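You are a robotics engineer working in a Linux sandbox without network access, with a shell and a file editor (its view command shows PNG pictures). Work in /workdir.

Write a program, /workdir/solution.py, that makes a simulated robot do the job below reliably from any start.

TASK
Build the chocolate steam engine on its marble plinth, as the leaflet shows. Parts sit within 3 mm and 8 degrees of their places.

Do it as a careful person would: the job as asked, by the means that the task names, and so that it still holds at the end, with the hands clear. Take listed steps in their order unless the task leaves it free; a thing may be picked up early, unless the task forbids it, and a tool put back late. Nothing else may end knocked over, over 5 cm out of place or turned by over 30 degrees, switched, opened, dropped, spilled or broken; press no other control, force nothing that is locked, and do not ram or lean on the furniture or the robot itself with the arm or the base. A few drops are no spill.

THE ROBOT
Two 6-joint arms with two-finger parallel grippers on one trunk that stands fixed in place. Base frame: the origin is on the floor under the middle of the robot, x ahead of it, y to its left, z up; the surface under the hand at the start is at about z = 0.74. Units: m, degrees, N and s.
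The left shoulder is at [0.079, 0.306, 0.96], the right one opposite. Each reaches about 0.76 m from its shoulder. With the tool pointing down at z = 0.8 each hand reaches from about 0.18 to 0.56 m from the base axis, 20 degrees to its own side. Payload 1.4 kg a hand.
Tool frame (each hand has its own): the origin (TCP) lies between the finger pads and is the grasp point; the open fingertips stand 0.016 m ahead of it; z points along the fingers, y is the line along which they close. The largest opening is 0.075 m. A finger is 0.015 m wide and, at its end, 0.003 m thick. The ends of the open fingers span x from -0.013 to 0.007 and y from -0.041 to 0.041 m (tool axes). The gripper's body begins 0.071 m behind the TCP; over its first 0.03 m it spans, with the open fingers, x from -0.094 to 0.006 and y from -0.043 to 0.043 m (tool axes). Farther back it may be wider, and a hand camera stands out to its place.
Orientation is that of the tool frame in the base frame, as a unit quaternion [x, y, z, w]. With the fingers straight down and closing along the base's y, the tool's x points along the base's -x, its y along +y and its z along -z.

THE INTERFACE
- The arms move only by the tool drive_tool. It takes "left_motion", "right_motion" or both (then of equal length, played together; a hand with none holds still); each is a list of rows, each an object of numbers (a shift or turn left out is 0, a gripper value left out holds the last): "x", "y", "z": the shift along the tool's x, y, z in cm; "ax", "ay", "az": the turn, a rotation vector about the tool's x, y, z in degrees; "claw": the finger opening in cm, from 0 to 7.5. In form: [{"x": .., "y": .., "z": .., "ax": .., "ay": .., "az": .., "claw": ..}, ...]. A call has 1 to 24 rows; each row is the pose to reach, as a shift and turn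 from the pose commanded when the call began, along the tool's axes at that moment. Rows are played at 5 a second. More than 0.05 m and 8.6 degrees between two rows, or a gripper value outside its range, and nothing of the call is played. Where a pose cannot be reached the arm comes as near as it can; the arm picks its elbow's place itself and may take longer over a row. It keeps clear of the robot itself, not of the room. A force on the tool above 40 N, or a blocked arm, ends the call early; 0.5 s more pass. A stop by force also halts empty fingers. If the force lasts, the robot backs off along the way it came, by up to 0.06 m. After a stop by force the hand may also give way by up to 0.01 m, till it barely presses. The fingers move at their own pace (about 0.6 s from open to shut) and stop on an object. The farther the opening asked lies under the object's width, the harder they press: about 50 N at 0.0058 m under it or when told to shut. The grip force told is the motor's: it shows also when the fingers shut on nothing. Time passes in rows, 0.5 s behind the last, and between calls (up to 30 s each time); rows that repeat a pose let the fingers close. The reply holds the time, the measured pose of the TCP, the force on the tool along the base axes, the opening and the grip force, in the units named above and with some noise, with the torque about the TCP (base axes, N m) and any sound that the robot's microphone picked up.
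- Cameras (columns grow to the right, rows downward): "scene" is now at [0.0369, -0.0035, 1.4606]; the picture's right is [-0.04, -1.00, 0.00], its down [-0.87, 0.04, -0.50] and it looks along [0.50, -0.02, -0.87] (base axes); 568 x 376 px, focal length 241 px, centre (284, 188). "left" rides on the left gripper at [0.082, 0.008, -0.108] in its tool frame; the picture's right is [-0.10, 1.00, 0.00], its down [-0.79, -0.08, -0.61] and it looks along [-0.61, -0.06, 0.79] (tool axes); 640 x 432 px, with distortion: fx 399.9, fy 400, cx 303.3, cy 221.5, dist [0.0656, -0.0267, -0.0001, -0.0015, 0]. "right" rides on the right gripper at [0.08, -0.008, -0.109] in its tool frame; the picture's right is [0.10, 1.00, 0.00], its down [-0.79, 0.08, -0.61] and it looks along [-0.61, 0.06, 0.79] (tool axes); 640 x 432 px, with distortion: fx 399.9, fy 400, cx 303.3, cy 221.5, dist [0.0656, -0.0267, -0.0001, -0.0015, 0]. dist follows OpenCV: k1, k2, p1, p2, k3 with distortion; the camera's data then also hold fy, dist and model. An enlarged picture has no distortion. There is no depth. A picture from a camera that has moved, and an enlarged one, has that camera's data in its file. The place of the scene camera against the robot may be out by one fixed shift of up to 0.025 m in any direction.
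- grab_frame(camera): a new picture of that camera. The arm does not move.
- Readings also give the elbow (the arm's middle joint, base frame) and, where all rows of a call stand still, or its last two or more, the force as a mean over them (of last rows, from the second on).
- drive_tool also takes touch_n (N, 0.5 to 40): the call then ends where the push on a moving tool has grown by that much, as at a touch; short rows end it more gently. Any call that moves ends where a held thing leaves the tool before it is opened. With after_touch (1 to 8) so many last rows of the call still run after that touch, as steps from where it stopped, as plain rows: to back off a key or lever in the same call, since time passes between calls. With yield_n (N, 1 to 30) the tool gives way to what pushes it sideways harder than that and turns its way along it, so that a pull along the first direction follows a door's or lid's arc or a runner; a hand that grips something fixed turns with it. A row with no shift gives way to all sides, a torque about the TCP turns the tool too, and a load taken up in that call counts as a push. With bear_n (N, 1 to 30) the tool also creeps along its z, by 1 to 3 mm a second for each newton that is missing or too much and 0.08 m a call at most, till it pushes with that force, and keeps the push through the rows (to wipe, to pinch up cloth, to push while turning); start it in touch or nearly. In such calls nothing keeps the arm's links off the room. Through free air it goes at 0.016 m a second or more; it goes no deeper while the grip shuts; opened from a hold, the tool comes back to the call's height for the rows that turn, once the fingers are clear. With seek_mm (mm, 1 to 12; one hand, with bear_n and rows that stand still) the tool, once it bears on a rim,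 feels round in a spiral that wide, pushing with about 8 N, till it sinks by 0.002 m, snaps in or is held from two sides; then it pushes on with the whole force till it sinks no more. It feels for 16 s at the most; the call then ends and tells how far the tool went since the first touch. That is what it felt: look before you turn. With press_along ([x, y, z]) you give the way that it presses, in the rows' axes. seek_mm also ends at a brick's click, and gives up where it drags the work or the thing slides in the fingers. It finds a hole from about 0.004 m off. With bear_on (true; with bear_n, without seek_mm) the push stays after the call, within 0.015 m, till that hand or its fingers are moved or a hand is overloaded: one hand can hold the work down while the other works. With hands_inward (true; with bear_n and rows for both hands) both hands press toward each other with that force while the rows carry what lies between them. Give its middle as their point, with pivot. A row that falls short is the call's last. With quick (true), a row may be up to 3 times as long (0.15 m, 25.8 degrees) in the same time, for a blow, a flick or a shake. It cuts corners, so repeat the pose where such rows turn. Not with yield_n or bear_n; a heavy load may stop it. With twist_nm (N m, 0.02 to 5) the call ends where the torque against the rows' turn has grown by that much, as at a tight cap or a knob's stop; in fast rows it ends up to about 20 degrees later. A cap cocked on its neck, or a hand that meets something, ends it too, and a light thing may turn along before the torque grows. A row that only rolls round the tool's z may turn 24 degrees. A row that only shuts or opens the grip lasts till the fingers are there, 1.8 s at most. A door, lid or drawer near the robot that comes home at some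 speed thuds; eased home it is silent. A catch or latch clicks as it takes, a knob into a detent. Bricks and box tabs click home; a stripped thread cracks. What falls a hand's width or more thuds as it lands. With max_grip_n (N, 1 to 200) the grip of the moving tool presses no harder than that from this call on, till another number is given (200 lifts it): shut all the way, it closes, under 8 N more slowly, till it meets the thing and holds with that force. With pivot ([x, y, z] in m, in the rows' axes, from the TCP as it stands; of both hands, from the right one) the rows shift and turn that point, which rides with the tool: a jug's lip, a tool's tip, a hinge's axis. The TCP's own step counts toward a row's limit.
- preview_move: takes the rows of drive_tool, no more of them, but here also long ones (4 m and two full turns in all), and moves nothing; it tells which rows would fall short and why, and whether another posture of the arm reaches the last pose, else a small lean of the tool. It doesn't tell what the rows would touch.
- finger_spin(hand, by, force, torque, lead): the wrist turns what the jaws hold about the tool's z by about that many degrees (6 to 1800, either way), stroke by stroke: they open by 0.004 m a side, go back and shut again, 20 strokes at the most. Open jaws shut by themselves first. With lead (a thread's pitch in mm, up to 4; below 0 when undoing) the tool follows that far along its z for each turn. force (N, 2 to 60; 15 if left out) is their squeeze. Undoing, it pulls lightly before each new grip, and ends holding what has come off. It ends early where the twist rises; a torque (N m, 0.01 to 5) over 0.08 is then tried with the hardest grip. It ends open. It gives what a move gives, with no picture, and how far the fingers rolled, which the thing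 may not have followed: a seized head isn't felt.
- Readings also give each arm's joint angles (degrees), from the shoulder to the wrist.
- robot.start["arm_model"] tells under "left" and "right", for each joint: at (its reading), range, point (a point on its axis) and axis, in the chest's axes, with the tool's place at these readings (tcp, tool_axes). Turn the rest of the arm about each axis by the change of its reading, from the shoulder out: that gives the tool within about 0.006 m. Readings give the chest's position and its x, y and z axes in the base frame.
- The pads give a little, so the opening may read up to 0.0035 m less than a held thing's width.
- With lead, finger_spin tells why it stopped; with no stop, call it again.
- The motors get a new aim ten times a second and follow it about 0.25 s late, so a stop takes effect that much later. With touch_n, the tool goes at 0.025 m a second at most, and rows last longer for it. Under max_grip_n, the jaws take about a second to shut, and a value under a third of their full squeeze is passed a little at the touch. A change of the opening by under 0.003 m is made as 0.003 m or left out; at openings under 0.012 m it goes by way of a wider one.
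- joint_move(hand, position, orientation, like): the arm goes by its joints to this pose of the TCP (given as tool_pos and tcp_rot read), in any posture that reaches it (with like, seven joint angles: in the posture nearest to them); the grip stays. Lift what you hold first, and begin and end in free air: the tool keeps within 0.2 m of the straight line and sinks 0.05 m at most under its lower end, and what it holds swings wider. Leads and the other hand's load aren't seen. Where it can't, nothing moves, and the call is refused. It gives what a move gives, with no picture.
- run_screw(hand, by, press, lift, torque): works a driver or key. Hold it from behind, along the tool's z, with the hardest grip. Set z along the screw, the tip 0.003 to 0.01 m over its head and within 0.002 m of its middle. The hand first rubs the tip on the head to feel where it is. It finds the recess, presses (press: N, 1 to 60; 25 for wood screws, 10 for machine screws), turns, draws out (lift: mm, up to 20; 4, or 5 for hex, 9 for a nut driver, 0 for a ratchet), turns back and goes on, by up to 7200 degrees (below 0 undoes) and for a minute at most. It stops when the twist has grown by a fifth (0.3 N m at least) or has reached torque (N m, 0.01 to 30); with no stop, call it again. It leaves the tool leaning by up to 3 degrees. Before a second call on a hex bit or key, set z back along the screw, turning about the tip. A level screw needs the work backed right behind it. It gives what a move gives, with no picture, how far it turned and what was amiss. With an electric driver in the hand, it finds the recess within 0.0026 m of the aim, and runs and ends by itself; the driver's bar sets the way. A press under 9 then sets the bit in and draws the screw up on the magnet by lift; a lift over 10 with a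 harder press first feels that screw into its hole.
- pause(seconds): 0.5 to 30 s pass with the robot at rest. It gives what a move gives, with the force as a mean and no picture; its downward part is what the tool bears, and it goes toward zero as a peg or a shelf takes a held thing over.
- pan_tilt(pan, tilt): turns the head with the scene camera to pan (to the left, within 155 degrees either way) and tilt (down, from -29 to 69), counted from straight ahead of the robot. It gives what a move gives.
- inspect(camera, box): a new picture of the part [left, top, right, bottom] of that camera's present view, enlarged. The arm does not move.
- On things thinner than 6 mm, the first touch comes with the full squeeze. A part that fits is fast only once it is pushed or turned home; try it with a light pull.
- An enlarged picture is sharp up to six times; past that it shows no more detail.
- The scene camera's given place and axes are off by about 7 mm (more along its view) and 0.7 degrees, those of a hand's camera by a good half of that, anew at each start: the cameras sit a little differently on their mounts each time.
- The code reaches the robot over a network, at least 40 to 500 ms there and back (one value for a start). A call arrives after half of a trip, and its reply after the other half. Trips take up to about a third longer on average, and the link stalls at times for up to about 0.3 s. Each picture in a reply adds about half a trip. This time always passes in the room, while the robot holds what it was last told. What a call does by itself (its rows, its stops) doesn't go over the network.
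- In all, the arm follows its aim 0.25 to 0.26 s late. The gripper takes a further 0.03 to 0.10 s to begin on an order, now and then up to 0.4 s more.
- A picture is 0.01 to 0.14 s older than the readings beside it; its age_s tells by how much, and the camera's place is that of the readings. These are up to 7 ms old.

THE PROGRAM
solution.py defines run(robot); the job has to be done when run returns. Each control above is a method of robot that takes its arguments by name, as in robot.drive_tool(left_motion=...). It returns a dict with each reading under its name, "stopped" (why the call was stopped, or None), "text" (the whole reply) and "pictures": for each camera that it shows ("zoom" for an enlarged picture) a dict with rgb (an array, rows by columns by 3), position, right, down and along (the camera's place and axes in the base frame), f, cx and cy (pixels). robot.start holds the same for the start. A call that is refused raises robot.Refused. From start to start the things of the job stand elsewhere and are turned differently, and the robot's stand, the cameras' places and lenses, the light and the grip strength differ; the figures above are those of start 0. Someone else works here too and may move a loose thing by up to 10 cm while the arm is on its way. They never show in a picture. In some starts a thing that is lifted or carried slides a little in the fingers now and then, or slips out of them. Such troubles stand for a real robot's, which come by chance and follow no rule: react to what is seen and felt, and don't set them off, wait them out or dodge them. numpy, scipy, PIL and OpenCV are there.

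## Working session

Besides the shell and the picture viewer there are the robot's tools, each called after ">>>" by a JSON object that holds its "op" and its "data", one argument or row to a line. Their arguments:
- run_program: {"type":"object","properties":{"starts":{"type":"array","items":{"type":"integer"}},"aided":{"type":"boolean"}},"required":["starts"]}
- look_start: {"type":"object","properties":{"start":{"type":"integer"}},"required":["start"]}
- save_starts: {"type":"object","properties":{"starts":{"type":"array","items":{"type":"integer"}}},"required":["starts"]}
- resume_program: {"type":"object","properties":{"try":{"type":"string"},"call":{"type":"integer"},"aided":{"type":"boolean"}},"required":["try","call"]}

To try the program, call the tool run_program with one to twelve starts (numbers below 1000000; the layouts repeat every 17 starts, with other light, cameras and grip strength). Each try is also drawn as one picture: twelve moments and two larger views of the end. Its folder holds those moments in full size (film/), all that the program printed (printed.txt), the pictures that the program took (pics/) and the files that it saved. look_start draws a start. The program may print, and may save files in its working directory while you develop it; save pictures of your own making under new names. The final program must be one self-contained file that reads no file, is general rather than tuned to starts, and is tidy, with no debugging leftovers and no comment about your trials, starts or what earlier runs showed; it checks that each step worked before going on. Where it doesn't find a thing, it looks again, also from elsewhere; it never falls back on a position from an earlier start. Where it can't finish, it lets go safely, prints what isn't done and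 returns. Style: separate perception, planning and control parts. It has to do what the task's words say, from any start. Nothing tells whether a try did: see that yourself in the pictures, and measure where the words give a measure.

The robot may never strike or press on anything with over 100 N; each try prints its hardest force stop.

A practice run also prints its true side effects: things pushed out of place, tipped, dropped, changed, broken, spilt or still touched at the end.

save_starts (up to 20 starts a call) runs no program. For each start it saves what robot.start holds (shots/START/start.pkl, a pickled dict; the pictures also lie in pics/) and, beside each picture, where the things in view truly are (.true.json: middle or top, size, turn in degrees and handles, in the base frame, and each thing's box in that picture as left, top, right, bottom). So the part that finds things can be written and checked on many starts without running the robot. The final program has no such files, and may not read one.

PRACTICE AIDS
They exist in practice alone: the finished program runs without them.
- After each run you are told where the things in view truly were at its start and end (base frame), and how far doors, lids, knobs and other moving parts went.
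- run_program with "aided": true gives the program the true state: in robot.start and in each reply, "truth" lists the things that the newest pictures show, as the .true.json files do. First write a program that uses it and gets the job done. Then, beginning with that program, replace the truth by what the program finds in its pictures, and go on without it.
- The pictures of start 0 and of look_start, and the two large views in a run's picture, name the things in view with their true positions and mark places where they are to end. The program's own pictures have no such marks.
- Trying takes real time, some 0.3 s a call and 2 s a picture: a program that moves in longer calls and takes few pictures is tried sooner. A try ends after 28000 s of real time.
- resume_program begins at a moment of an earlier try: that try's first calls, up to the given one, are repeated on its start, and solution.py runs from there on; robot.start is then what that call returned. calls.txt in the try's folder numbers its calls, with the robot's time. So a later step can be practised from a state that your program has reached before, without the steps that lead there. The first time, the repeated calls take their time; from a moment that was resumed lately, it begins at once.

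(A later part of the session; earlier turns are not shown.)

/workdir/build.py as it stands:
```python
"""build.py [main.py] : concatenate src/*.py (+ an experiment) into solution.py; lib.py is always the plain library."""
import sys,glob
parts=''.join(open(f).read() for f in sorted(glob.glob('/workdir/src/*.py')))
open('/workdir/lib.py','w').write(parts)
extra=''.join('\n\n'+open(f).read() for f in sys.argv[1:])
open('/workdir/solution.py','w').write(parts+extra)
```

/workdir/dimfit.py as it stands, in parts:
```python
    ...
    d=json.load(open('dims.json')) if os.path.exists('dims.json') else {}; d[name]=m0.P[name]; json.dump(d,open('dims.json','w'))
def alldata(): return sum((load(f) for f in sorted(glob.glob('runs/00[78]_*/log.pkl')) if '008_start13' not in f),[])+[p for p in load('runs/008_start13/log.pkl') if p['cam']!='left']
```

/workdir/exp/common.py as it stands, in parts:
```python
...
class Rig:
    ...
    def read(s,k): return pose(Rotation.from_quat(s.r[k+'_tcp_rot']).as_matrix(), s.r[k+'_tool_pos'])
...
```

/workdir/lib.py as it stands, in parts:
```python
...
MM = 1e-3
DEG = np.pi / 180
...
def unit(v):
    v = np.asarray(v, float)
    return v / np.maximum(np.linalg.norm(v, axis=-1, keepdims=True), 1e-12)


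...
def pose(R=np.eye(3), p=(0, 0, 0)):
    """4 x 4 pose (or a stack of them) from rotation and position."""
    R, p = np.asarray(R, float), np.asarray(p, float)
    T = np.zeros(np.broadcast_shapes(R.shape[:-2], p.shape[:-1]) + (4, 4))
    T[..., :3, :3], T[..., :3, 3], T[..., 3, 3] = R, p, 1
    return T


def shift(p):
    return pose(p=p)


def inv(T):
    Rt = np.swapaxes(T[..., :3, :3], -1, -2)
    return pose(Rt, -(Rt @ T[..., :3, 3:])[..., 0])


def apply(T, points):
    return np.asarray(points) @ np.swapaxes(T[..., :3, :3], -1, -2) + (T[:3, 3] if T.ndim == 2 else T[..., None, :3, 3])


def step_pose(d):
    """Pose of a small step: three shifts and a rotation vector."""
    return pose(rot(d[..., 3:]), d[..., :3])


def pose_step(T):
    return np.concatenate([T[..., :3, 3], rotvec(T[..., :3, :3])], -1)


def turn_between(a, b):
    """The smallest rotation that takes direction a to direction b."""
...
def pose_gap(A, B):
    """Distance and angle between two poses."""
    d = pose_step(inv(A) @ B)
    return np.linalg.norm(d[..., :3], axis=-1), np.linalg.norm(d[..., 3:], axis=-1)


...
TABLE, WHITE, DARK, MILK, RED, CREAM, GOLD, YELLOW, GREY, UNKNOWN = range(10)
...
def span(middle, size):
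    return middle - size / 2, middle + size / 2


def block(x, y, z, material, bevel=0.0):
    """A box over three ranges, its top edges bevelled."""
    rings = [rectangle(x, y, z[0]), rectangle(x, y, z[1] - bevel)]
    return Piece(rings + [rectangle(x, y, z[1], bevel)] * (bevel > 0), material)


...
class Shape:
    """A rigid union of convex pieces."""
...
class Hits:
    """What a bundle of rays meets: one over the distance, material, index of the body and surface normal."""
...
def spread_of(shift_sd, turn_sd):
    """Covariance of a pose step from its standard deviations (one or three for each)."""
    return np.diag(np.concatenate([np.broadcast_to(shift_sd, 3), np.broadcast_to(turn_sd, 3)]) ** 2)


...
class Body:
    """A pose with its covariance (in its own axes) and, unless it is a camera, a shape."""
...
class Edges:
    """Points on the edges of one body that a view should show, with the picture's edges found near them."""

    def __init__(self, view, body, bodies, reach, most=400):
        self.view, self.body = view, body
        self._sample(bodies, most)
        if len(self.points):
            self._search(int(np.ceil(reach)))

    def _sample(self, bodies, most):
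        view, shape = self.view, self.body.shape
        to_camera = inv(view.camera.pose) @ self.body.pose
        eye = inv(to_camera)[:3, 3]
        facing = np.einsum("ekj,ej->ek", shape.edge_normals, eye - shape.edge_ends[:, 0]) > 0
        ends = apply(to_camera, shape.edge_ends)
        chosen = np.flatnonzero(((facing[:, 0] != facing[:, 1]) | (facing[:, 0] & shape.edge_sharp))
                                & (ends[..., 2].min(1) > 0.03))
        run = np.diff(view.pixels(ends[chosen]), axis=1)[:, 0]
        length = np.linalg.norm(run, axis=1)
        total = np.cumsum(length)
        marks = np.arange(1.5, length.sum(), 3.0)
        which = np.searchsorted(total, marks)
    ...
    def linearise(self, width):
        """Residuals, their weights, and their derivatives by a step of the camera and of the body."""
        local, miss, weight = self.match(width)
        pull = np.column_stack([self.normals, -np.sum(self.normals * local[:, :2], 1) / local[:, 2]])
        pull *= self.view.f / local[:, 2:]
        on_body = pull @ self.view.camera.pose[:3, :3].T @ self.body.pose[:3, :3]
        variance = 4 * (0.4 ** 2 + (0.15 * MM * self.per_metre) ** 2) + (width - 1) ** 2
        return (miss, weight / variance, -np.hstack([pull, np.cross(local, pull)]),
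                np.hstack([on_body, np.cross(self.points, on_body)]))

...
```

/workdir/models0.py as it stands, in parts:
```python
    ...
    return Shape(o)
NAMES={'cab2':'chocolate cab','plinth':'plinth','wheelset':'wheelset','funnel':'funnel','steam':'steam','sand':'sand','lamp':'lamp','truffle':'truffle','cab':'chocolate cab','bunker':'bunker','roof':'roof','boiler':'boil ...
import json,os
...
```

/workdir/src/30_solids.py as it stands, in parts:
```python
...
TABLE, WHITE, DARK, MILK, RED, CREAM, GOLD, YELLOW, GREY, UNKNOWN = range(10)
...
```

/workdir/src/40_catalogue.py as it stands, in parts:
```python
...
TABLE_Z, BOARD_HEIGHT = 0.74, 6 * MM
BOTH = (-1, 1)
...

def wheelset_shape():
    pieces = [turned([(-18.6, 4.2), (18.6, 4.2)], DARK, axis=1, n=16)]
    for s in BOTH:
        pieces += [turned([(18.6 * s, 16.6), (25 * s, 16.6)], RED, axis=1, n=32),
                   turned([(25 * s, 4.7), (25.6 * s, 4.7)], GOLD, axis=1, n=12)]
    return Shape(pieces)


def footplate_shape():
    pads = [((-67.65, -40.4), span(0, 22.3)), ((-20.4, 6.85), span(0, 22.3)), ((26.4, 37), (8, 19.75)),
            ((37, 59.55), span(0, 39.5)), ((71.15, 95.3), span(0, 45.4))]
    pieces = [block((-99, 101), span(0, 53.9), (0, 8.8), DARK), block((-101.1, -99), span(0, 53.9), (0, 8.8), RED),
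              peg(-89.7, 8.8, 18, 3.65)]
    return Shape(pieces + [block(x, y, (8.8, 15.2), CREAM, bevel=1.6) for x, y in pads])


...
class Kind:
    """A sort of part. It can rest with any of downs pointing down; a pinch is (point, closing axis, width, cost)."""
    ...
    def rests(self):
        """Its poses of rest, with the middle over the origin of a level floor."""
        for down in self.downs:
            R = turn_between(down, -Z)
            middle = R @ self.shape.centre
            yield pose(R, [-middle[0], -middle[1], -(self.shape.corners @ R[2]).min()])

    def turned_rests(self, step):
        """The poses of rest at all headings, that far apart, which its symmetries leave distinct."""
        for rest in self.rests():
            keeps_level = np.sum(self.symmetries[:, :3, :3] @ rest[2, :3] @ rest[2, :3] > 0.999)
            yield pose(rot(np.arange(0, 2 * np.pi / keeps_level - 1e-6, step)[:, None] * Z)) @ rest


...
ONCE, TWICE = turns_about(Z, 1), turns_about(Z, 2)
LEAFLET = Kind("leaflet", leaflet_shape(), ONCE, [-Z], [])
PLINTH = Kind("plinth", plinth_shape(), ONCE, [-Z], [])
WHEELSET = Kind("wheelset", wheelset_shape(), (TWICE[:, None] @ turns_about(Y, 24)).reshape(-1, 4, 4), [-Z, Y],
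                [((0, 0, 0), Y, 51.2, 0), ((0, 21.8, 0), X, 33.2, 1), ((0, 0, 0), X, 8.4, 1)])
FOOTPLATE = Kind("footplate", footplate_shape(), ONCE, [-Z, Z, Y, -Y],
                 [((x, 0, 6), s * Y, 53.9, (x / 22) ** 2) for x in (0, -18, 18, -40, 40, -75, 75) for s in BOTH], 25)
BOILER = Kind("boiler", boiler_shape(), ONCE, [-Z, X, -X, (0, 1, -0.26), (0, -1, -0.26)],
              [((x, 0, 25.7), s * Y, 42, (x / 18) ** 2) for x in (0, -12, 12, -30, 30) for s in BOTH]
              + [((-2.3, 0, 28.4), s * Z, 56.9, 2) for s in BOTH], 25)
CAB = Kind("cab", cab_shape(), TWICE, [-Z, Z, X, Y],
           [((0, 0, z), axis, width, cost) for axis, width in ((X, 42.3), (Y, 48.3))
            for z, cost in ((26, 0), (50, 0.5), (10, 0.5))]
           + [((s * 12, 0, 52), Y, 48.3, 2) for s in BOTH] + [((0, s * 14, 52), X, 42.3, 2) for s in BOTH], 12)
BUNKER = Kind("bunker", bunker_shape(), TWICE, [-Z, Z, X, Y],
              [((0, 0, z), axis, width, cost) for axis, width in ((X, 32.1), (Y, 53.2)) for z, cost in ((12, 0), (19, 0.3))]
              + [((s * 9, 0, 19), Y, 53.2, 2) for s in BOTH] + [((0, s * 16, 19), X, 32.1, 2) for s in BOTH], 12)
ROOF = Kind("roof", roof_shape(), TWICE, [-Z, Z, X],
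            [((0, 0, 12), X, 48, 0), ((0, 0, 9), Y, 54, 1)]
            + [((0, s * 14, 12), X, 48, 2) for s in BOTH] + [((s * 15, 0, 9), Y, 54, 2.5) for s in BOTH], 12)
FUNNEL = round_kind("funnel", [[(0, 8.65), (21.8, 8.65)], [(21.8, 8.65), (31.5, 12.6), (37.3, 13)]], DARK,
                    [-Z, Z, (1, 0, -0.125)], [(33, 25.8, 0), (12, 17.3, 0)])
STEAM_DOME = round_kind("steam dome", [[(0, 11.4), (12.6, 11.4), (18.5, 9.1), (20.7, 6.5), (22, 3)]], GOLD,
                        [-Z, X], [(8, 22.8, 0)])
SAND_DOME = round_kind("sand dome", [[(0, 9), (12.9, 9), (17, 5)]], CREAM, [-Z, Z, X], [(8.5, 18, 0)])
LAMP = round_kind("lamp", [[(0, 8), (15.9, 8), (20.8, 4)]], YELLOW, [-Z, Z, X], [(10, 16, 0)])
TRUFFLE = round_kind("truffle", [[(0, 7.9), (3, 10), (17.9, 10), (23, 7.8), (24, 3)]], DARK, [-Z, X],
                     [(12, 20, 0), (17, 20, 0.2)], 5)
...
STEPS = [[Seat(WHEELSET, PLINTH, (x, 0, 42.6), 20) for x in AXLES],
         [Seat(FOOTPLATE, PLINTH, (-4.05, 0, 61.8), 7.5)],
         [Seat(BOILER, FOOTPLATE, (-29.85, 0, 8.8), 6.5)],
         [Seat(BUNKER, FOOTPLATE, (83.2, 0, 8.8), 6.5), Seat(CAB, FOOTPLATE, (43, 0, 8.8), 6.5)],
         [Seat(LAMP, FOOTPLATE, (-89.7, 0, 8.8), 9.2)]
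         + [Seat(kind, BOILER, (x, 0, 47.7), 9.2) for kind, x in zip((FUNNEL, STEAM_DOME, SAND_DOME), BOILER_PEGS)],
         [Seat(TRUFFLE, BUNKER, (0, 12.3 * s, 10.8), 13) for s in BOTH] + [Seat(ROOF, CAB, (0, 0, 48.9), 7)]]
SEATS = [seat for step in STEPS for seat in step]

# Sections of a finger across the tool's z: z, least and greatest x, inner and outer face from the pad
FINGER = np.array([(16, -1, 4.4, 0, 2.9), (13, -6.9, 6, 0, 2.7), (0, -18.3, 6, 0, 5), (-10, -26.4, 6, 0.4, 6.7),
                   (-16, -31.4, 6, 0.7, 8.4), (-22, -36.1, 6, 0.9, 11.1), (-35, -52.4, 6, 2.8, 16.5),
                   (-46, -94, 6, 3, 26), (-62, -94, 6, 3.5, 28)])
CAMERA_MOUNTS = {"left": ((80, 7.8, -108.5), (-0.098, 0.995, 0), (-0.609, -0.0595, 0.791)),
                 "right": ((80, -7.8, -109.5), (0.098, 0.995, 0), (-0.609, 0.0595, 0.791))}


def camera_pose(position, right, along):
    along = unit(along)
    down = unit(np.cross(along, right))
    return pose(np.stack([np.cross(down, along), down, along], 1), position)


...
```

View /workdir/tmp/a.png

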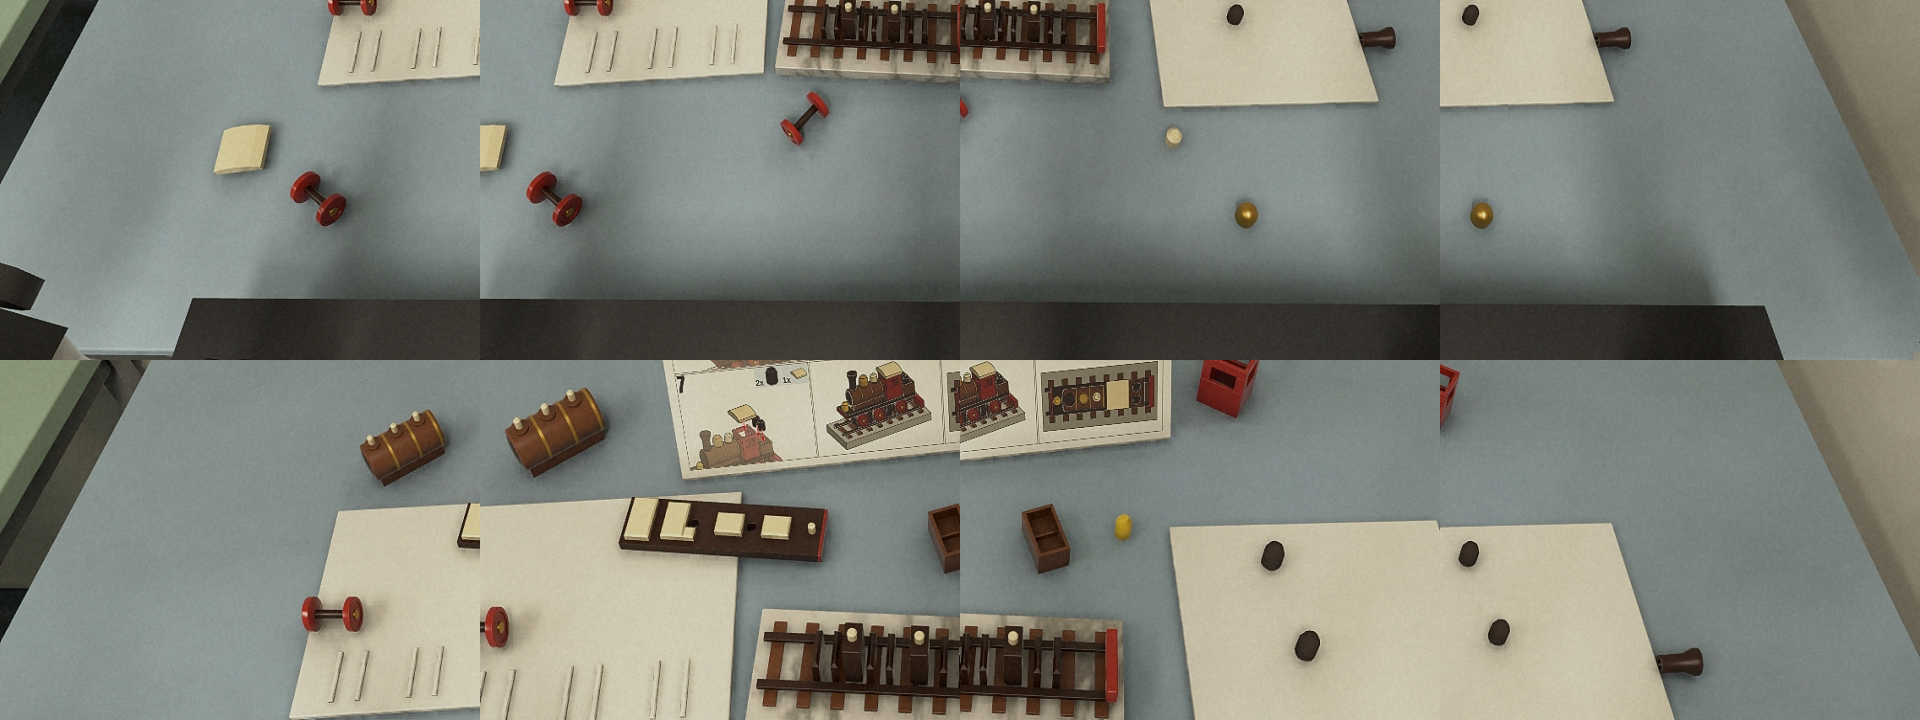

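```bash
cd /workdir && python3 - <<'E'
s=open('src/40_catalogue.py').read()
s=s.replace('''PLINTH = Kind("plinth"''','''BOARD = Kind("board", Shape([block(span(0, 270), span(0, 250), (0, 6), WHITE)]), TWICE, [-Z], [])
PLINTH = Kind("plinth"''')
s=s.replace('''SEATS = [seat for step in STEPS for seat in step]
''','''SEATS = [seat for step in STEPS for seat in step]


@dataclass(eq=False)
class Thing(Body):
    """A body of a known kind; seat is where it sits on the engine, if it does."""
    kind: Kind = None
    seat: Seat = None

''')
open('src/40_catalogue.py','w').write(s)
E
rm src/50_fitting.py
cat > src/50_pictures.py <<'E'


# ======================================================================================
# Perception: pictures and their colours
# ======================================================================================

# For each material from TABLE to GREY: mean, standard deviation and correlations of its colour
# features (log red/green, log blue/green, log brightness), counted from those of the lit table top
COLOURS = np.array([
    [(0.002, -0.002, -0.14), (0.014, 0.014, 0.17), (-0.12, -0.17, 0.29)],
    [(0.124, -0.121, 0.13), (0.017, 0.018, 0.21), (-0.43, -0.43, 0.44)],
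    [(0.341, -0.193, -1.25), (0.104, 0.065, 0.31), (-0.80, -0.65, 0.60)],
    [(0.511, -0.390, -0.97), (0.070, 0.088, 0.23), (-0.91, -0.39, 0.41)],
    [(1.026, -0.199, -0.90), (0.211, 0.081, 0.25), (-0.78, -0.32, 0.21)],
    [(0.162, -0.273, 0.13), (0.030, 0.029, 0.19), (-0.77, -0.51, 0.60)],
    [(0.337, -0.831, -0.62), (0.053, 0.113, 0.19), (-0.84, 0.19, -0.07)],
    [(0.283, -1.141, -0.32), (0.019, 0.228, 0.15), (-0.62, -0.23, -0.10)],
    [(0.087, -0.077, -0.91), (0.037, 0.037, 0.37), (-0.73, -0.35, 0.29)]])
WHITE_OVER_TABLE = np.array([0.128, -0.126, 0.33])
WHITENING = [np.linalg.inv(np.linalg.cholesky(np.outer(sd, sd) * [[1, a, b], [a, 1, c], [b, c, 1]])).astype(np.float32)
             for _, sd, (a, b, c) in COLOURS]


def colour_features(rgb):
    return np.log(np.maximum(rgb, 0) + 4) @ np.float32([[1, 0, 1 / 3], [-1, -1, 1 / 3], [0, 1, 1 / 3]])


def table_tint(rgb):
    """The hue that a camera gives the table top, the bluest large surface in its picture."""
    features = colour_features(cv2.blur(rgb, (5, 5))[::5, ::5]).reshape(-1, 3)
    hues = features[(features[:, 2] > np.log(80)) & (features[:, 2] < np.log(235)), :2]
    blueness = hues[:, 1] - hues[:, 0]
    tint = np.median(hues[blueness >= np.percentile(blueness, 70)], 0)
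    for _ in range(3):
        apart = np.linalg.norm(hues - tint, axis=1)
        tint = np.median(hues[apart <= max(0.04, apart.min())], 0)
    return tint


def table_brightness(rgb, tint):
    """How bright the lit table top comes out at this picture's exposure."""
    features = colour_features(cv2.blur(rgb, (5, 5))[::5, ::5]).reshape(-1, 3)
    features = np.vstack([features, features - WHITE_OVER_TABLE])
    usable = (np.linalg.norm(features[:, :2] - tint, axis=1) < 0.04) & (features[:, 2] > np.log(50))
    return np.percentile(features[usable, 2], 70) if usable.sum() > 50 else np.log(150)


def stitch(whole, details, scale):
    """The whole picture at a larger scale, with enlarged parts of it laid in at the same exposure."""
    rgb = cv2.resize(whole["rgb"].astype(np.float32), None, fx=scale, fy=scale, interpolation=cv2.INTER_CUBIC)
    f, centre = whole["f"] * scale, np.array([whole["cx"], whole["cy"]]) * scale
    for detail in details:
        k = f / detail["f"]
        warp = np.column_stack([k * np.eye(2), centre - k * np.array([detail["cx"], detail["cy"]]) + (k - 1) / 2])
        unclipped = 255 * (detail["rgb"].max(-1) < 253).astype(np.uint8)
        part, inside = [cv2.warpAffine(image, warp, rgb.shape[1::-1]) for image in (detail["rgb"], unclipped)]
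        inside = inside == 255
        if inside.any():
            rgb[inside] = part[inside] * (rgb[inside].mean() / part[inside].mean())
    return rgb, f, centre


class View:
    """A picture without distortion, taken by a camera body; riders are bodies given in the camera's frame."""

    def __init__(self, rgb, f, centre, camera, tint, riders=()):
        self.smooth = cv2.GaussianBlur(rgb, (0, 0), 0.7)
        self.f, self.middle, self.size = f, centre - 0.5, np.array(rgb.shape[1::-1])
        self.camera, self.riders = camera, list(riders)
        self.table_colour = np.float32([*tint, table_brightness(rgb, tint)])
        self.charts = {}

    @property
    def eye(self):
        return self.camera.pose[:3, 3]

    def local(self, points):
        return apply(inv(self.camera.pose), points)

    def pixels(self, local):
        return local[..., :2] / np.maximum(local[..., 2:], 1e-3) * self.f + self.middle

    def project(self, points):
        return self.pixels(self.local(points))

    def rays(self, pixels):
        local = np.concatenate([(pixels - self.middle) / self.f, np.ones_like(pixels[..., :1])], -1)
        return unit(local) @ self.camera.pose[:3, :3].T

    def at_height(self, pixel, z):
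        ray = self.rays(pixel)
        return self.eye + ray * (z - self.eye[2]) / min(ray[2], -0.05)

    def holds(self, pixels, margin=0.0):
        return np.all((pixels >= margin) & (pixels <= self.size - 1 - margin), -1)

    def may_show(self, body):
        pixels = self.project(body.corners)
        return self.local(body.centre)[2] > 0 and (pixels.max(0) > 0).all() and (pixels.min(0) < self.size).all()

    def placed_riders(self):
        return [Body(self.camera.pose @ rider.pose, rider.shape) for rider in self.riders]

    def cast(self, pixels, bodies):
        return Hits(self.eye, self.rays(pixels), bodies)

    def colours(self, pixels):
        return cv2.remap(self.smooth, pixels.astype(np.float32), None, cv2.INTER_LINEAR,
                         borderMode=cv2.BORDER_REPLICATE)

    def likeness(self, rgb):
        """How well each material explains these colours, from 0 to 1 for the best one."""
        features = colour_features(rgb) - self.table_colour
        odds = np.zeros(rgb.shape[:-1] + (UNKNOWN + 1,), np.float32)
        for material, whiten in enumerate(WHITENING):
            apart = (features - np.float32(COLOURS[material, 0])) @ whiten.T
            odds[..., material] = np.sqrt(np.linalg.det(whiten)) * (1 + np.sum(apart ** 2, -1) / 4) ** -1.75
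        return odds / odds.max(-1, keepdims=True)

    def chart(self, stride):
        """The likeness of the materials on a coarser grid."""
        if stride not in self.charts:
            cells = self.size // stride
            whole_cells = self.smooth[:cells[1] * stride, :cells[0] * stride]
            self.charts[stride] = self.likeness(cv2.resize(whole_cells, tuple(cells), interpolation=cv2.INTER_AREA))
        return self.charts[stride]

    def covered(self, bodies, stride):
        """Which cells of that grid lie within the outline of the bodies."""
        mask = np.zeros(self.size[::-1] // stride, np.uint8)
        for body in bodies:
            to_camera = inv(self.camera.pose) @ body.pose
            for piece in body.shape.pieces:
                local = apply(to_camera, piece.corners)
                if local[:, 2].max() > 0.01:
                    cells = np.clip((self.pixels(local) + 0.5) / stride - 0.5, -2e4, 2e4)
                    cv2.fillConvexPoly(mask, cv2.convexHull(np.round(cells).astype(np.int32)), 1)
        return mask > 0


class Template:
    """The materials that some bodies should show on a view's coarse grid."""

    def __init__(self, view, bodies, stride, margin=0):
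        cells = np.vstack([view.project(body.corners) for body in bodies]) / stride
        limits = -margin, view.size // stride + margin
        self.low = np.clip(np.floor(cells.min(0)), limits[0], limits[1] - 1).astype(int)
        self.high = np.clip(np.ceil(cells.max(0)), self.low + 1, limits[1]).astype(int)
        grid = np.stack(np.meshgrid(*[np.arange(a, b) for a, b in zip(self.low, self.high)]), -1)
        hits = view.cast((grid.reshape(-1, 2) + 0.5) * stride - 0.5, bodies)
        self.material = hits.material.reshape(grid.shape[:2])
        self.areas = np.bincount(hits.material, minlength=UNKNOWN + 1)[:UNKNOWN]
        self.stride = stride

    def slide(self, gain, window):
        """The best sum of gain over the template, shifted by up to window cells, and that shift in pixels."""
        low, high = self.low - window, self.high + window
        patch = np.zeros((high[1] - low[1], high[0] - low[0], gain.shape[2]), np.float32)
        (x0, y0), (x1, y1) = np.clip([low, high], 0, gain.shape[1::-1])
        patch[y0 - low[1]:y1 - low[1], x0 - low[0]:x1 - low[0]] = gain[y0:y1, x0:x1]
        offsets = np.arange(-window, window + 1)
        score = -1e-3 * np.hypot(offsets, offsets[:, None])
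        for material in np.flatnonzero(self.areas):
            score += cv2.matchTemplate(np.ascontiguousarray(patch[..., material]),
                                       (self.material == material).astype(np.float32), cv2.TM_CCORR)
        row, column = np.unravel_index(score.argmax(), score.shape)
        return score[row, column], np.array([offsets[column], offsets[row]]) * self.stride


def gain_chart(view, stride, hiding):
    """What each cell says for (1) or against (-1) each material; cells behind these bodies say nothing."""
    return (2 * view.chart(stride) - 1) * ~view.covered(hiding + view.placed_riders(), stride)[..., None]


def stride_for(view, body):
    """A grid on which the body is some twenty cells across."""
    across = 2 * body.shape.radius * view.f / np.linalg.norm(body.centre - view.eye)
    return int(2 ** np.clip(np.round(np.log2(across / 30)), 1, 3))
E
cat > src/52_fitting.py <<'E'


# ======================================================================================
# Perception: fitting poses to the edges in a picture
# ======================================================================================

class Edges:
    """Points on the edges of one body that a view should show, with the picture's edges found near them."""

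    def __init__(self, view, body, bodies, reach, most=300):
        self.view, self.body = view, body
        self._sample(bodies + view.placed_riders(), most)
        if len(self.points):
            self._search(int(min(reach * np.median(self.per_metre), 40)) + 3)

    def _sample(self, bodies, most):
        view, shape = self.view, self.body.shape
        to_camera = inv(view.camera.pose) @ self.body.pose
        eye = inv(to_camera)[:3, 3]
        facing = np.einsum("ekj,ej->ek", shape.edge_normals, eye - shape.edge_ends[:, 0]) > 0
        ends = apply(to_camera, shape.edge_ends)
        ends = ends[((facing[:, 0] != facing[:, 1]) | (facing[:, 0] & shape.edge_sharp)) & (ends[..., 2].min(1) > 0.02)]
        run = np.diff(view.pixels(ends), axis=1)[:, 0]
        length = np.linalg.norm(run, axis=1)
        total = np.cumsum(length)
        marks = np.arange(1.5, length.sum(), 3.0)
        which = np.searchsorted(total, marks)
        share = np.stack([total[which] - marks, length[which] - total[which] + marks], 1) / ends[which, :, 2]
        local = np.einsum("ek,ekj->ej", share / share.sum(1, keepdims=True), ends[which])
        keep = np.flatnonzero(view.holds(view.pixels(local), 6))
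        keep = keep[::len(keep) // (3 * most) + 1]
        depth = np.linalg.norm(local, axis=1)
        keep = keep[view.cast(view.pixels(local[keep]), bodies).nearness * (depth[keep] - 0.3 * MM) < 1]
        pixels, normals = view.pixels(local[keep]), unit(run[which[keep]]) @ np.array([[0, 1], [-1, 0]])
        beside = np.maximum(1.5, 0.4 * MM * view.f / local[keep, 2:])
        one, other = [view.cast(pixels + s * beside * normals, bodies) for s in BOTH]
        own = bodies.index(self.body)
        covered = [(h.owner != own) & (h.nearness * (depth[keep] - 3 * MM) > 1) for h in (one, other)]
        differs = (one.material != other.material) | (np.sum(one.normal * other.normal, 1) < 0.7)
        good = differs & ((one.owner == own) | (other.owner == own)) & ~covered[0] & ~covered[1]
        keep = keep[good]
        self.points, self.pixels, self.normals = apply(inv(to_camera), local[keep]), pixels[good], normals[good]
        self.materials = np.stack([one.material[good], other.material[good]], 1)
        self.per_metre = view.f / local[keep, 2]

    def _search(self, reach):
        across = np.arange(-reach - 3, reach + 4)
        line = self.pixels[:, None] + across[:, None] * self.normals[:, None]
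        tangent = self.normals[:, None, ::-1] * (1, -1)
        profile = sum(self.view.colours(line + s * tangent) for s in (-1.2, 0, 1.2)) / 3
        slope = np.linalg.norm(profile[:, 2:] - profile[:, :-2], axis=-1)
        before, here, after = slope[:, 1:-3], slope[:, 2:-2], slope[:, 3:-1]
        peak = (here > before) & (here >= after) & (here > 3) & self.view.holds(line[:, 3:-3], 4)
        self.offsets = across[3:-3] + 0.5 * (before - after) / np.minimum(before - 2 * here + after, -1e-6) * peak
        self.strength = peak * here ** 2 / (here ** 2 + 10 ** 2) * self._plausible(profile)

    def _plausible(self, profile):
        """How well the colours on both sides of each place on the profiles suit the materials expected there."""
        like = np.take_along_axis(self.view.likeness(profile), self.materials[:, None], -1)
        before, after = like[:, :-6], like[:, 6:]
        change = np.maximum(before[..., 0] - after[..., 0], after[..., 1] - before[..., 1])
        crease = 0.4 * np.minimum(before[..., 0], after[..., 0])
        return 0.1 + 0.9 * np.where(self.materials[:, :1] == self.materials[:, 1:], crease, np.clip(2 * change, 0, 1))

    def match(self, width):
        """Camera-frame points, their distance in pixels to the best edge within about width (m), and its weight."""
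        local = apply(inv(self.view.camera.pose) @ self.body.pose, self.points)
        miss = np.sum((self.view.pixels(local) - self.pixels) * self.normals, 1)[:, None] - self.offsets
        weight = self.strength * np.exp(-0.5 * (miss / np.maximum(width * self.per_metre, 1.2)[:, None]) ** 2)
        best = weight.argmax(1)[:, None]
        return local, np.take_along_axis(miss, best, 1)[:, 0], np.take_along_axis(weight, best, 1)[:, 0]

    def linearise(self, width):
        """Residuals, their weights, and their derivatives by a step of the camera and of the body."""
        local, miss, weight = self.match(width)
        pull = np.column_stack([self.normals, -np.sum(self.normals * local[:, :2], 1) / local[:, 2]])
        pull *= self.per_metre[:, None]
        on_body = pull @ self.view.camera.pose[:3, :3].T @ self.body.pose[:3, :3]
        variance = 0.8 ** 2 + (width * self.per_metre) ** 2
        return (miss, weight / variance, -np.hstack([pull, np.cross(local, pull)]),
                np.hstack([on_body, np.cross(self.points, on_body)]))

    def support(self):
        """The share of the edges between two materials that the picture confirms, and their number."""
        clear = self.materials[:, 0] != self.materials[:, 1]
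        if not clear.any():
            return 0.0, 0
        return float(np.minimum(2 * self.match(0.5 * MM)[2][clear], 1).mean()), int(clear.sum())


class Fit:
    """Moves the free bodies or camera, against their priors, till the measured bodies' edges lie on the view's.

    The priors are the poses and spreads that the free bodies have; guesses may give other poses to begin from.
    """

    def __init__(self, view, bodies, measured, free, guesses=(), reaches=(6 * MM, 2.5 * MM, 1.2 * MM)):
        self.priors = {b: (b.pose, np.linalg.inv(b.spread)) for b in free}
        self.slots = {b: slice(6 * i, 6 * i + 6) for i, b in enumerate(free)}
        for body, guess in guesses:
            body.pose = guess
        for reach in reaches:
            self.edges = {b: Edges(view, b, bodies, reach) for b in measured}
            for width in np.geomspace(reach / 2, reach / 4, 4):
                self._step(width)

    def _step(self, width):
        H, g = np.zeros((6 * len(self.slots),) * 2), np.zeros(6 * len(self.slots))
        for body, (mean, information) in self.priors.items():
            H[self.slots[body], self.slots[body]] = information
            g[self.slots[body]] = information @ pose_step(inv(mean) @ body.pose)
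        for edges in self.edges.values():
            if len(edges.points):
                miss, weight, *blocks = edges.linearise(width)
                used = [(self.slots[b], J) for b, J in zip((edges.view.camera, edges.body), blocks) if b in self.slots]
                for row, J in used:
                    g[row] += J.T @ (weight * miss)
                    for column, K in used:
                        H[row, column] += J.T @ (weight[:, None] * K)
        self.covariance = np.linalg.inv(H)
        steps = -self.covariance @ g
        for body, slot in self.slots.items():
            body.pose = body.pose @ step_pose(steps[slot])

    def spread(self, body):
        return self.covariance[self.slots[body], self.slots[body]]

    def support(self, body):
        return self.edges[body].support()

    def undo(self, bodies):
        for body in bodies:
            body.pose = self.priors[body][0]


def colour_shift(view, bodies, hiding, centre, window):
    """The shift across the line of sight, up to window (m) at centre, that best lays the bodies on their colours."""
    per_metre = view.f / view.local(centre)[2]
    stride = int(2 ** np.clip(np.round(np.log2(1.5 * MM * per_metre)), 1, 3))
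    cells = int(window * per_metre / stride) + 1
    pixels = Template(view, bodies, stride, cells).slide(gain_chart(view, stride, hiding), cells)[1]
    return shift(view.camera.pose[:3, :2] @ pixels / per_metre)
E
cat > src/54_finding.py <<'E'


# ======================================================================================
# Perception: finding things that lie on the table
# ======================================================================================

ENOUGH_SUPPORT = 0.55


def floor_height(points, things):
    """Height of the table or board under these points."""
    on_board = np.zeros(points.shape[:-1], bool)
    for board in (t for t in things if t.kind is BOARD):
        on_board |= np.all(np.abs(apply(inv(board.pose), points)[..., :2]) < board.shape.high[:2], -1)
    return TABLE_Z + BOARD_HEIGHT * on_board


def level_spread(T, across, up, tilt, turn):
    """Covariance, in the axes of pose T, from standard deviations along and about the room's axes."""
    axes = np.kron(np.eye(2), T[:3, :3])
    return axes.T @ spread_of((across, across, up), (tilt, tilt, turn)) @ axes


def resting_spread(thing, across, turn, doubt=0.0):
    """A fixture lies flat on the table; a part may lean on a rib or on the edge of a board."""
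    if thing.kind.pinches:
        return level_spread(thing.pose, across, 1.5 * MM + doubt, min(5 * DEG, 3 * MM / thing.shape.radius), turn)
    return level_spread(thing.pose, across, 0.2 * MM + doubt, 0.1 * DEG + doubt, turn)


def table_outline(view, stride):
    """Which cells of a coarse grid lie within the outline of the table top."""
    top = cv2.morphologyEx((view.chart(8)[..., TABLE] > 0.9).astype(np.uint8), cv2.MORPH_OPEN, np.ones((3, 3)))
    count, labels, stats, _ = cv2.connectedComponentsWithStats(top)
    mask = np.zeros(view.size[::-1] // stride, np.uint8)
    if count > 1:
        cells = np.argwhere(labels == 1 + stats[1:, cv2.CC_STAT_AREA].argmax())[:, ::-1]
        cv2.fillConvexPoly(mask, cv2.convexHull(((cells + 0.5) * 8 / stride).astype(np.int32)), 1)
    return mask > 0


class Finder:
    """Looks through one view for a thing of some kind that the known things don't account for."""

    def __init__(self, view, kind, known, on_table=False):
        self.view, self.kind, self.known = view, kind, [t for t in known if view.may_show(t)]
        self.rests = np.concatenate(list(kind.turned_rests(15 * DEG)))
        self.sample = self._laid(self.rests[0], view.middle)
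        self.stride = stride_for(view, self.sample)
        hiding = [t for t in self.known if t.kind is not BOARD or kind is BOARD]
        self.gain = gain_chart(view, self.stride, hiding)
        if on_table:
            self.gain *= table_outline(view, self.stride)[..., None]

    def _laid(self, rest, pixel):
        """A thing resting so, with its middle at that pixel."""
        height = apply(rest, self.kind.shape.centre)[2]
        floor = floor_height(self.view.at_height(pixel, TABLE_Z + height), self.known)
        floor = floor if self.kind.pinches else TABLE_Z
        middle = self.view.at_height(pixel, floor + height)
        return Thing(shift(middle - height * Z) @ rest, self.kind.shape, kind=self.kind)

    def spots(self, most=4):
        """Pixels round which the mix of colours is most like the kind's."""
        areas = Template(self.view, [self.sample], self.stride, 50).areas
        blur = 0.5 * np.sqrt(areas.sum() / np.pi)
        heat = sum(np.minimum(cv2.GaussianBlur(np.maximum(self.gain[..., m], 0), (0, 0), blur), areas[m] / areas.sum())
                   for m in np.flatnonzero(areas))
        spots, least = [], max(0.15, 0.4 * heat.max())
        while len(spots) < most and heat.max() > least:
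            row, column = np.unravel_index(heat.argmax(), heat.shape)
            spots.append((np.array([column, row]) + 0.5) * self.stride)
            cv2.circle(heat, (int(column), int(row)), int(3 * blur), 0, -1)
        return spots

    def _slid(self, rest, pixel, share):
        template = Template(self.view, [self._laid(rest, pixel)], self.stride, 20)
        score, offset = template.slide(self.gain, int(share * max(template.material.shape)) + 1)
        return score, rest, pixel + offset

    def _guesses(self, spots, most):
        """The best few distinct poses of rest by their colours."""
        trials = sorted((self._slid(rest, spot, 0.4) for spot in spots for rest in self.rests), key=lambda t: -t[0])
        trials = sorted((self._slid(rest, pixel, 0.15) for _, rest, pixel in trials[:8 * most]), key=lambda t: -t[0])
        guesses = []
        for score, rest, pixel in trials:
            thing = self._laid(rest, pixel)
            gaps = [pose_gap(other.pose @ self.kind.symmetries, thing.pose) for other in guesses]
            fresh = not any(((d < thing.shape.radius) & (a < 25 * DEG)).any() for d, a in gaps)
            if fresh and score > 0.5 * trials[0][0] > 0 and len(guesses) < most:
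                guesses.append(thing)
        return guesses

    def _rate(self, thing, doubt):
        """Fit the thing to the picture's edges; gives its merit and the share of its edges that were found."""
        thing.spread = resting_spread(thing, 10 * MM, 15 * DEG, doubt)
        first = max(0.12 * thing.shape.radius, 4 * MM)
        fit = Fit(self.view, self.known + [thing], [thing], [thing], reaches=np.geomspace(first, 1.5 * MM, 3))
        share, count = fit.support(thing)
        score = Template(self.view, [thing], self.stride).slide(self.gain, 0)[0]
        return (score * share ** 2, share) if count > 12 else (0, 0)

    def find(self, spots=None, doubt=0.0):
        """The thing that the picture bears out best, or None; doubt is that of the camera's height."""
        guesses = self._guesses(self.spots() if spots is None else spots, 4)
        rated = [(*self._rate(thing, doubt), thing) for thing in guesses]
        merit, self.share, thing = max(rated, key=lambda r: r[0], default=(0, 0, None))
        self.rated = rated
        return thing if merit > 0 and self.share > ENOUGH_SUPPORT else None
E
cat > dev.py <<'E'
from lib import *
import pickle,glob,os,time,json
np.set_printoptions(precision=2,suppress=True,linewidth=200)
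def load(path):
    L=pickle.load(open(path,'rb'))
    for i,p in enumerate(L): p['rgb']=cv2.imdecode(p.pop('jpg'),1); p['id']=(path.split('/')[-2],i)
    return L
def sheet(out,ims,cols,size=None,labels=None):
    ims=[im if size is None else cv2.resize(im,size,interpolation=cv2.INTER_AREA) for im in ims]
    h=max(i.shape[0] for i in ims);w=max(i.shape[1] for i in ims);rows=(len(ims)+cols-1)//cols
    M=np.zeros((rows*h,cols*w,3),np.uint8)
    for k,i in enumerate(ims):
        y,x=k//cols*h,k%cols*w; M[y:y+i.shape[0],x:x+i.shape[1]]=i
        if labels: cv2.putText(M,str(labels[k]),(x+3,y+14),0,0.45,(255,255,0),1,cv2.LINE_AA)
    cv2.imwrite(out,M[...,::-1])
def bright(im,g=0.7): return (255*(np.clip(im,0,255)/255.)**g).astype(np.uint8)
def cam_of(p): return camera_pose(np.array(p['position']),p['right'],p['along'])
def undist(p):
    if 'dist' not in p: return p
    K=np.array([[p['f'],0,p['cx']-.5],[0,p['fy'],p['cy']-.5],[0,0,1]]); K2=K.copy(); K2[1,1]=p['f']
    q=dict(p); q['rgb']=cv2.undistort(p['rgb'],K,np.array(p['dist']),None,K2); del q['dist']; return q
def draw(view,edges,g=.7,r=1):
    im=bright(view.smooth,g)
    for e in edges:
        if not len(e.points): continue
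        loc,miss,w=e.match(.5*MM)
        for u,k in zip(view.pixels(loc),w): cv2.circle(im,tuple(int(round(c*8)) for c in u),int(8*r),(0,255,0) if k>.2 else (255,0,255),-1,cv2.LINE_AA,3)
    return im
NAMES={'marble track plinth':'plinth','chocolate wheelset':'wheelset','chocolate footplate':'footplate','chocolate boiler':'boiler','chocolate funnel':'funnel','chocolate lamp':'lamp','chocolate cab':'cab','cab roof':'roof','coal bunker':'bunker','coal truffle':'truffle','parts board':'board'}
def tname(t): return NAMES.get(t['name'],t['name'])
def ypt(T): return np.arctan2(T[1,0],T[0,0])/DEG, np.arccos(np.clip(T[2,2],-1,1))/DEG
E
python3 build.py && cat > tmp/t.py <<'E'
import sys; sys.path.insert(0,'/workdir')
from dev import *
def surv(path,show=False):
    L=load(path); full=[p for p in L if p['tag']=='full'][0]; tiles=[p for p in L if p['tag']=='tile']
    truth={}
    for p in [full]+tiles:
        for t in p['truth'] or []: truth[(tname(t),tuple(t['centre']))]=t
    del L
    t0=time.time()
    rgb,f,c=stitch(full,tiles,3)
    cam=Body(cam_of(full),None,spread_of(15*MM,.7*DEG))
    v=View(rgb,f,c,cam,table_tint(rgb))
    known=[]; info=[]
    def get(kind,doubt=0):
        t1=time.time(); F=Finder(v,kind,known,True); t=F.find(doubt=doubt)
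        info.append((kind,t,[(round(r[0]),round(r[1],2)) for r in sorted(F.rated,key=lambda r:-r[0])],time.time()-t1))
        if t: known.append(t)
    for k in (PLINTH,LEAFLET,BOARD,BOARD): get(k,15*MM)
    gs=[]
    for t in known:
        gs.append((t,t.pose)); t.pose=pose(turn_between(t.pose[:3,2],Z)@t.pose[:3,:3],[*t.pose[:2,3],TABLE_Z]); t.spread=resting_spread(t,50*MM,10*DEG)
    meas=[t for t in known if t.kind is not LEAFLET]
    fit=Fit(v,known,known,[cam]+known,gs); print('cam',pose_step(inv(cam_of(full))@cam.pose)*np.r_[[1e3]*3,[1/DEG]*3],[round(fit.support(t)[0],2) for t in known])
    for k in (FOOTPLATE,BOILER,CAB,BUNKER,ROOF,WHEELSET,WHEELSET,WHEELSET,FUNNEL,STEAM_DOME,TRUFFLE,TRUFFLE,LAMP,SAND_DOME): get(k)
    for kind,t,r,dt in info:
        s=''
        if t:
            c=[x for x in truth.values() if tname(x)==kind.name]
            if c:
                x=min(c,key=lambda x:np.linalg.norm(x['centre']-t.centre)); y,ti=ypt(t.pose)
                s=f"{np.round((t.centre-x['centre'])*1e3).astype(int)} yaw {(y-x['yaw']+180)%360-180:.0f} tilt {ti:.0f}/{x['tilt']}"
        print(f"  {kind.name:10s} {'ok ' if t else 'NONE'} {s} {r[:3]} {dt:.1f}s")
    print(time.time()-t0)
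    if show: cv2.imwrite('tmp/a.png',draw(v,[Edges(v,t,known,2*MM) for t in known])[100:900,150:1550,::-1])
surv('runs/007_start10/log.pkl',True)
E
python3 -c "exec(open('tmp/t.py').read())"
```

```text
cam [ 1.25  8.1  13.83 -0.25 -0.51  0.36] [0.95, 1.0, 0.88]
  plinth     ok  [ 11 -11   1] yaw -0 tilt 0/0 [(283, 0.96), (166, 0.81)] 0.3s
  leaflet    NONE  [(143, 0.47), (109, 0.41), (15, 0.16)] 0.2s
  board      ok   [(790, 1.0), (449, 0.8), (5, 0.09)] 0.1s
  board      ok   [(462, 0.88), (358, 0.78), (11, 0.15)] 0.1s
  footplate  ok  [ 15 -10   1] yaw -0 tilt 1/0 [(91, 0.99), (5, 0.41)] 0.3s
  boiler     ok  [19 -9  2] yaw 0 tilt 1/0 [(137, 0.91), (100, 0.84), (97, 0.84)] 0.6s
  cab        ok  [ 14 -16   0] yaw -0 tilt 3/0 [(573, 0.98), (403, 0.83), (379, 0.84)] 0.6s
  bunker     ok  [ 13 -12   0] yaw 0 tilt 2/0 [(282, 0.98), (273, 0.96), (102, 0.61)] 0.3s
  roof       ok  [15 -7  1] yaw -180 tilt 3/0 [(704, 0.97), (614, 0.91), (614, 0.92)] 0.2s
  wheelset   ok  [13 -6  1] yaw -1 tilt 2/0 [(440, 0.98), (231, 0.98), (201, 0.9)] 0.2s
  wheelset   ok  [16 -8  1] yaw -0 tilt 1/0 [(231, 0.98), (201, 0.9)] 0.1s
  wheelset   ok  [12 -9  0] yaw -1 tilt 3/0 [(201, 0.9)] 0.1s
  funnel     ok  [  8 -14   0] yaw 83 tilt 82/82 [(204, 0.99), (74, 0.63), (70, 0.64)] 0.1s
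  steam dome ok  [  7 -10   0] yaw 21 tilt 1/0 [(133, 1.0), (96, 0.89), (66, 0.75)] 0.1s
  truffle    ok  [  9 -12   0] yaw -143 tilt 3/0 [(87, 1.0), (82, 1.0), (82, 1.0)] 0.1s
  truffle    ok  [ 10 -13   0] yaw -114 tilt 4/0 [(72, 1.0), (72, 1.0), (30, 0.7)] 0.1s
  lamp       ok  [108 303  -1] yaw 107 tilt 85/0 [(23, 0.68), (18, 0.58), (16, 0.54)] 0.1s
  sand dome  ok  [ 6 -9  0] yaw 19 tilt 178/0 [(59, 0.9), (53, 0.85), (51, 0.84)] 0.1s
4.158148765563965
```

View /workdir/tmp/a.png

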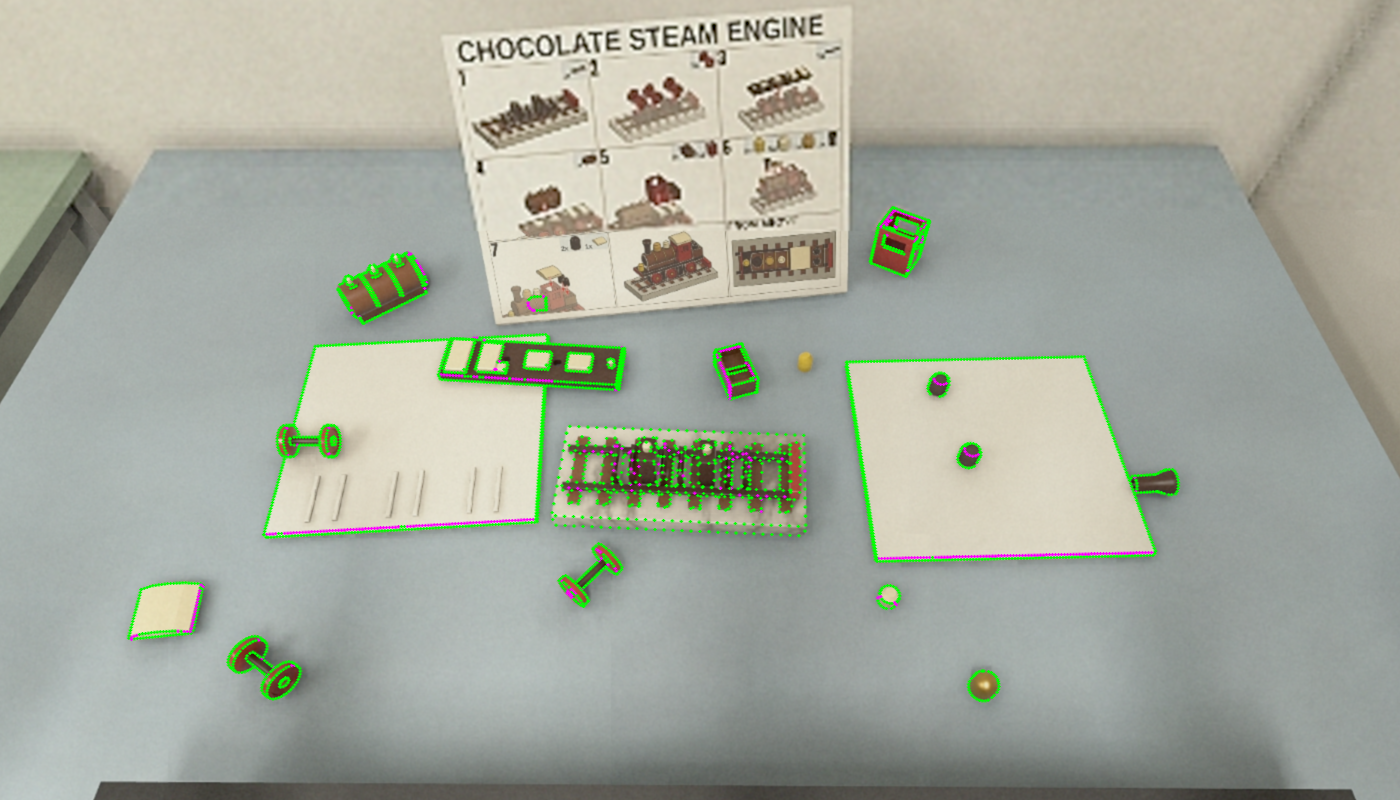

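```bash
cd /workdir && cat > tmp/t2.py <<'E'
import sys; sys.path.insert(0,'/workdir')
from dev import *
ims=[]
for path in ['runs/007_start10','runs/007_start11','runs/007_start15','runs/008_start2','runs/008_start6','runs/008_start13']:
    L=load(path+'/log.pkl'); full=[p for p in L if p['tag']=='full'][0]; tiles=[p for p in L if p['tag']=='tile']
    truth={}
    for p in [full]+tiles:
        for t in p['truth'] or []: truth[(tname(t),tuple(t['centre']))]=t
    del L
    rgb,f,c=stitch(full,tiles,3)
    cam=Body(cam_of(full),None,spread_of(15*MM,.7*DEG))
    v=View(rgb,f,c,cam,table_tint(rgb))
    P=Finder(v,PLINTH,[],True).find(doubt=.015)
    F=Finder(v,LEAFLET,[P],True); F.find(doubt=.015); b=max(F.rated,key=lambda r:r[0]); print([(round(r[0]),round(r[1],2)) for r in F.rated],b[2].pose[:3,3],ypt(b[2].pose))
    ims.append(draw(v,[Edges(v,b[2],[b[2]],2*MM)],r=2)[0:600,450:1250])
    off=P.centre-[t for t in truth.values() if tname(t)=='plinth'][0]['centre']
    for t in truth.values():
        if tname(t) in('lamp','steam dome'):
            u=v.project(t['centre']+off).round().astype(int); c=v.smooth[u[1]-3:u[1]+4,u[0]-3:u[0]+4].mean((0,1))
            print('   ',tname(t),c,colour_features(c)-v.table_colour,v.likeness(c)[[GOLD,YELLOW]])
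sheet('tmp/a.png',ims,3,size=(533,400))
E
python3 -c "exec(open('tmp/t2.py').read())"
```

```text
[(143, 0.47), (109, 0.41), (14, 0.16), (15, 0.16)] [0.75 0.03 0.75] (np.float64(8.59695884448303), np.float64(1.393377863951111))
    steam dome [157.37 123.85  54.55] [ 0.3  -0.75 -0.26] [1.  0.4]
    lamp [169.24 136.82  33.99] [ 0.28 -1.28 -0.34] [0.01 1.  ]
[(117, 0.44), (118, 0.45), (3, 0.07), (3, 0.08)] [0.76 0.1  0.71] (np.float64(-14.613927228819898), np.float64(1.8937724577922175))
    steam dome [168.09 125.83  51.15] [ 0.35 -0.81 -0.23] [1.   0.06]
    lamp [177.57 141.69  34.93] [ 0.29 -1.27 -0.28] [0. 1.]
[(149, 0.59), (151, 0.59), (16, 0.2), (15, 0.2)] [ 1.05 -0.08  0.74] (np.float64(177.85494558137074), np.float64(0.25454047912212097))
    steam dome [198.21 167.22  96.84] [ 0.26 -0.56 -0.16] [0.64 1.  ]
    lamp [233.42 193.29  63.35] [ 0.28 -1.11 -0.2 ] [0.01 1.  ]
[(134, 0.59), (132, 0.58), (12, 0.19), (12, 0.19)] [0.82 0.11 0.74] (np.float64(8.282553273266366), np.float64(0.4262011644759891))
    steam dome [128.08  98.84  41.61] [ 0.34 -0.83 -0.39] [1.   0.05]
    lamp [168.32 138.97  47.53] [ 0.27 -1.04 -0.16] [0.02 1.  ]
[(144, 0.59), (146, 0.6), (9, 0.16), (11, 0.18)] [1.04 0.14 0.75] (np.float64(176.59616577344616), np.float64(0.2387938408509304))
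    steam dome [152.63 124.43  66.53] [ 0.23 -0.6  -0.36] [1.   0.95]
    lamp [209.56 164.86  49.19] [ 0.27 -1.15 -0.26] [0.01 1.  ]
[(298, 0.6), (299, 0.6), (11, 0.12), (9, 0.11)] [1.03 0.12 0.73] (np.float64(-174.4476264734764), np.float64(0.7509606994802502))
    steam dome [187.78 154.96  85.55] [ 0.28 -0.61 -0.09] [1.   0.89]
    lamp [198.98 163.5   47.14] [ 0.29 -1.22 -0.24] [0.01 1.  ]
```

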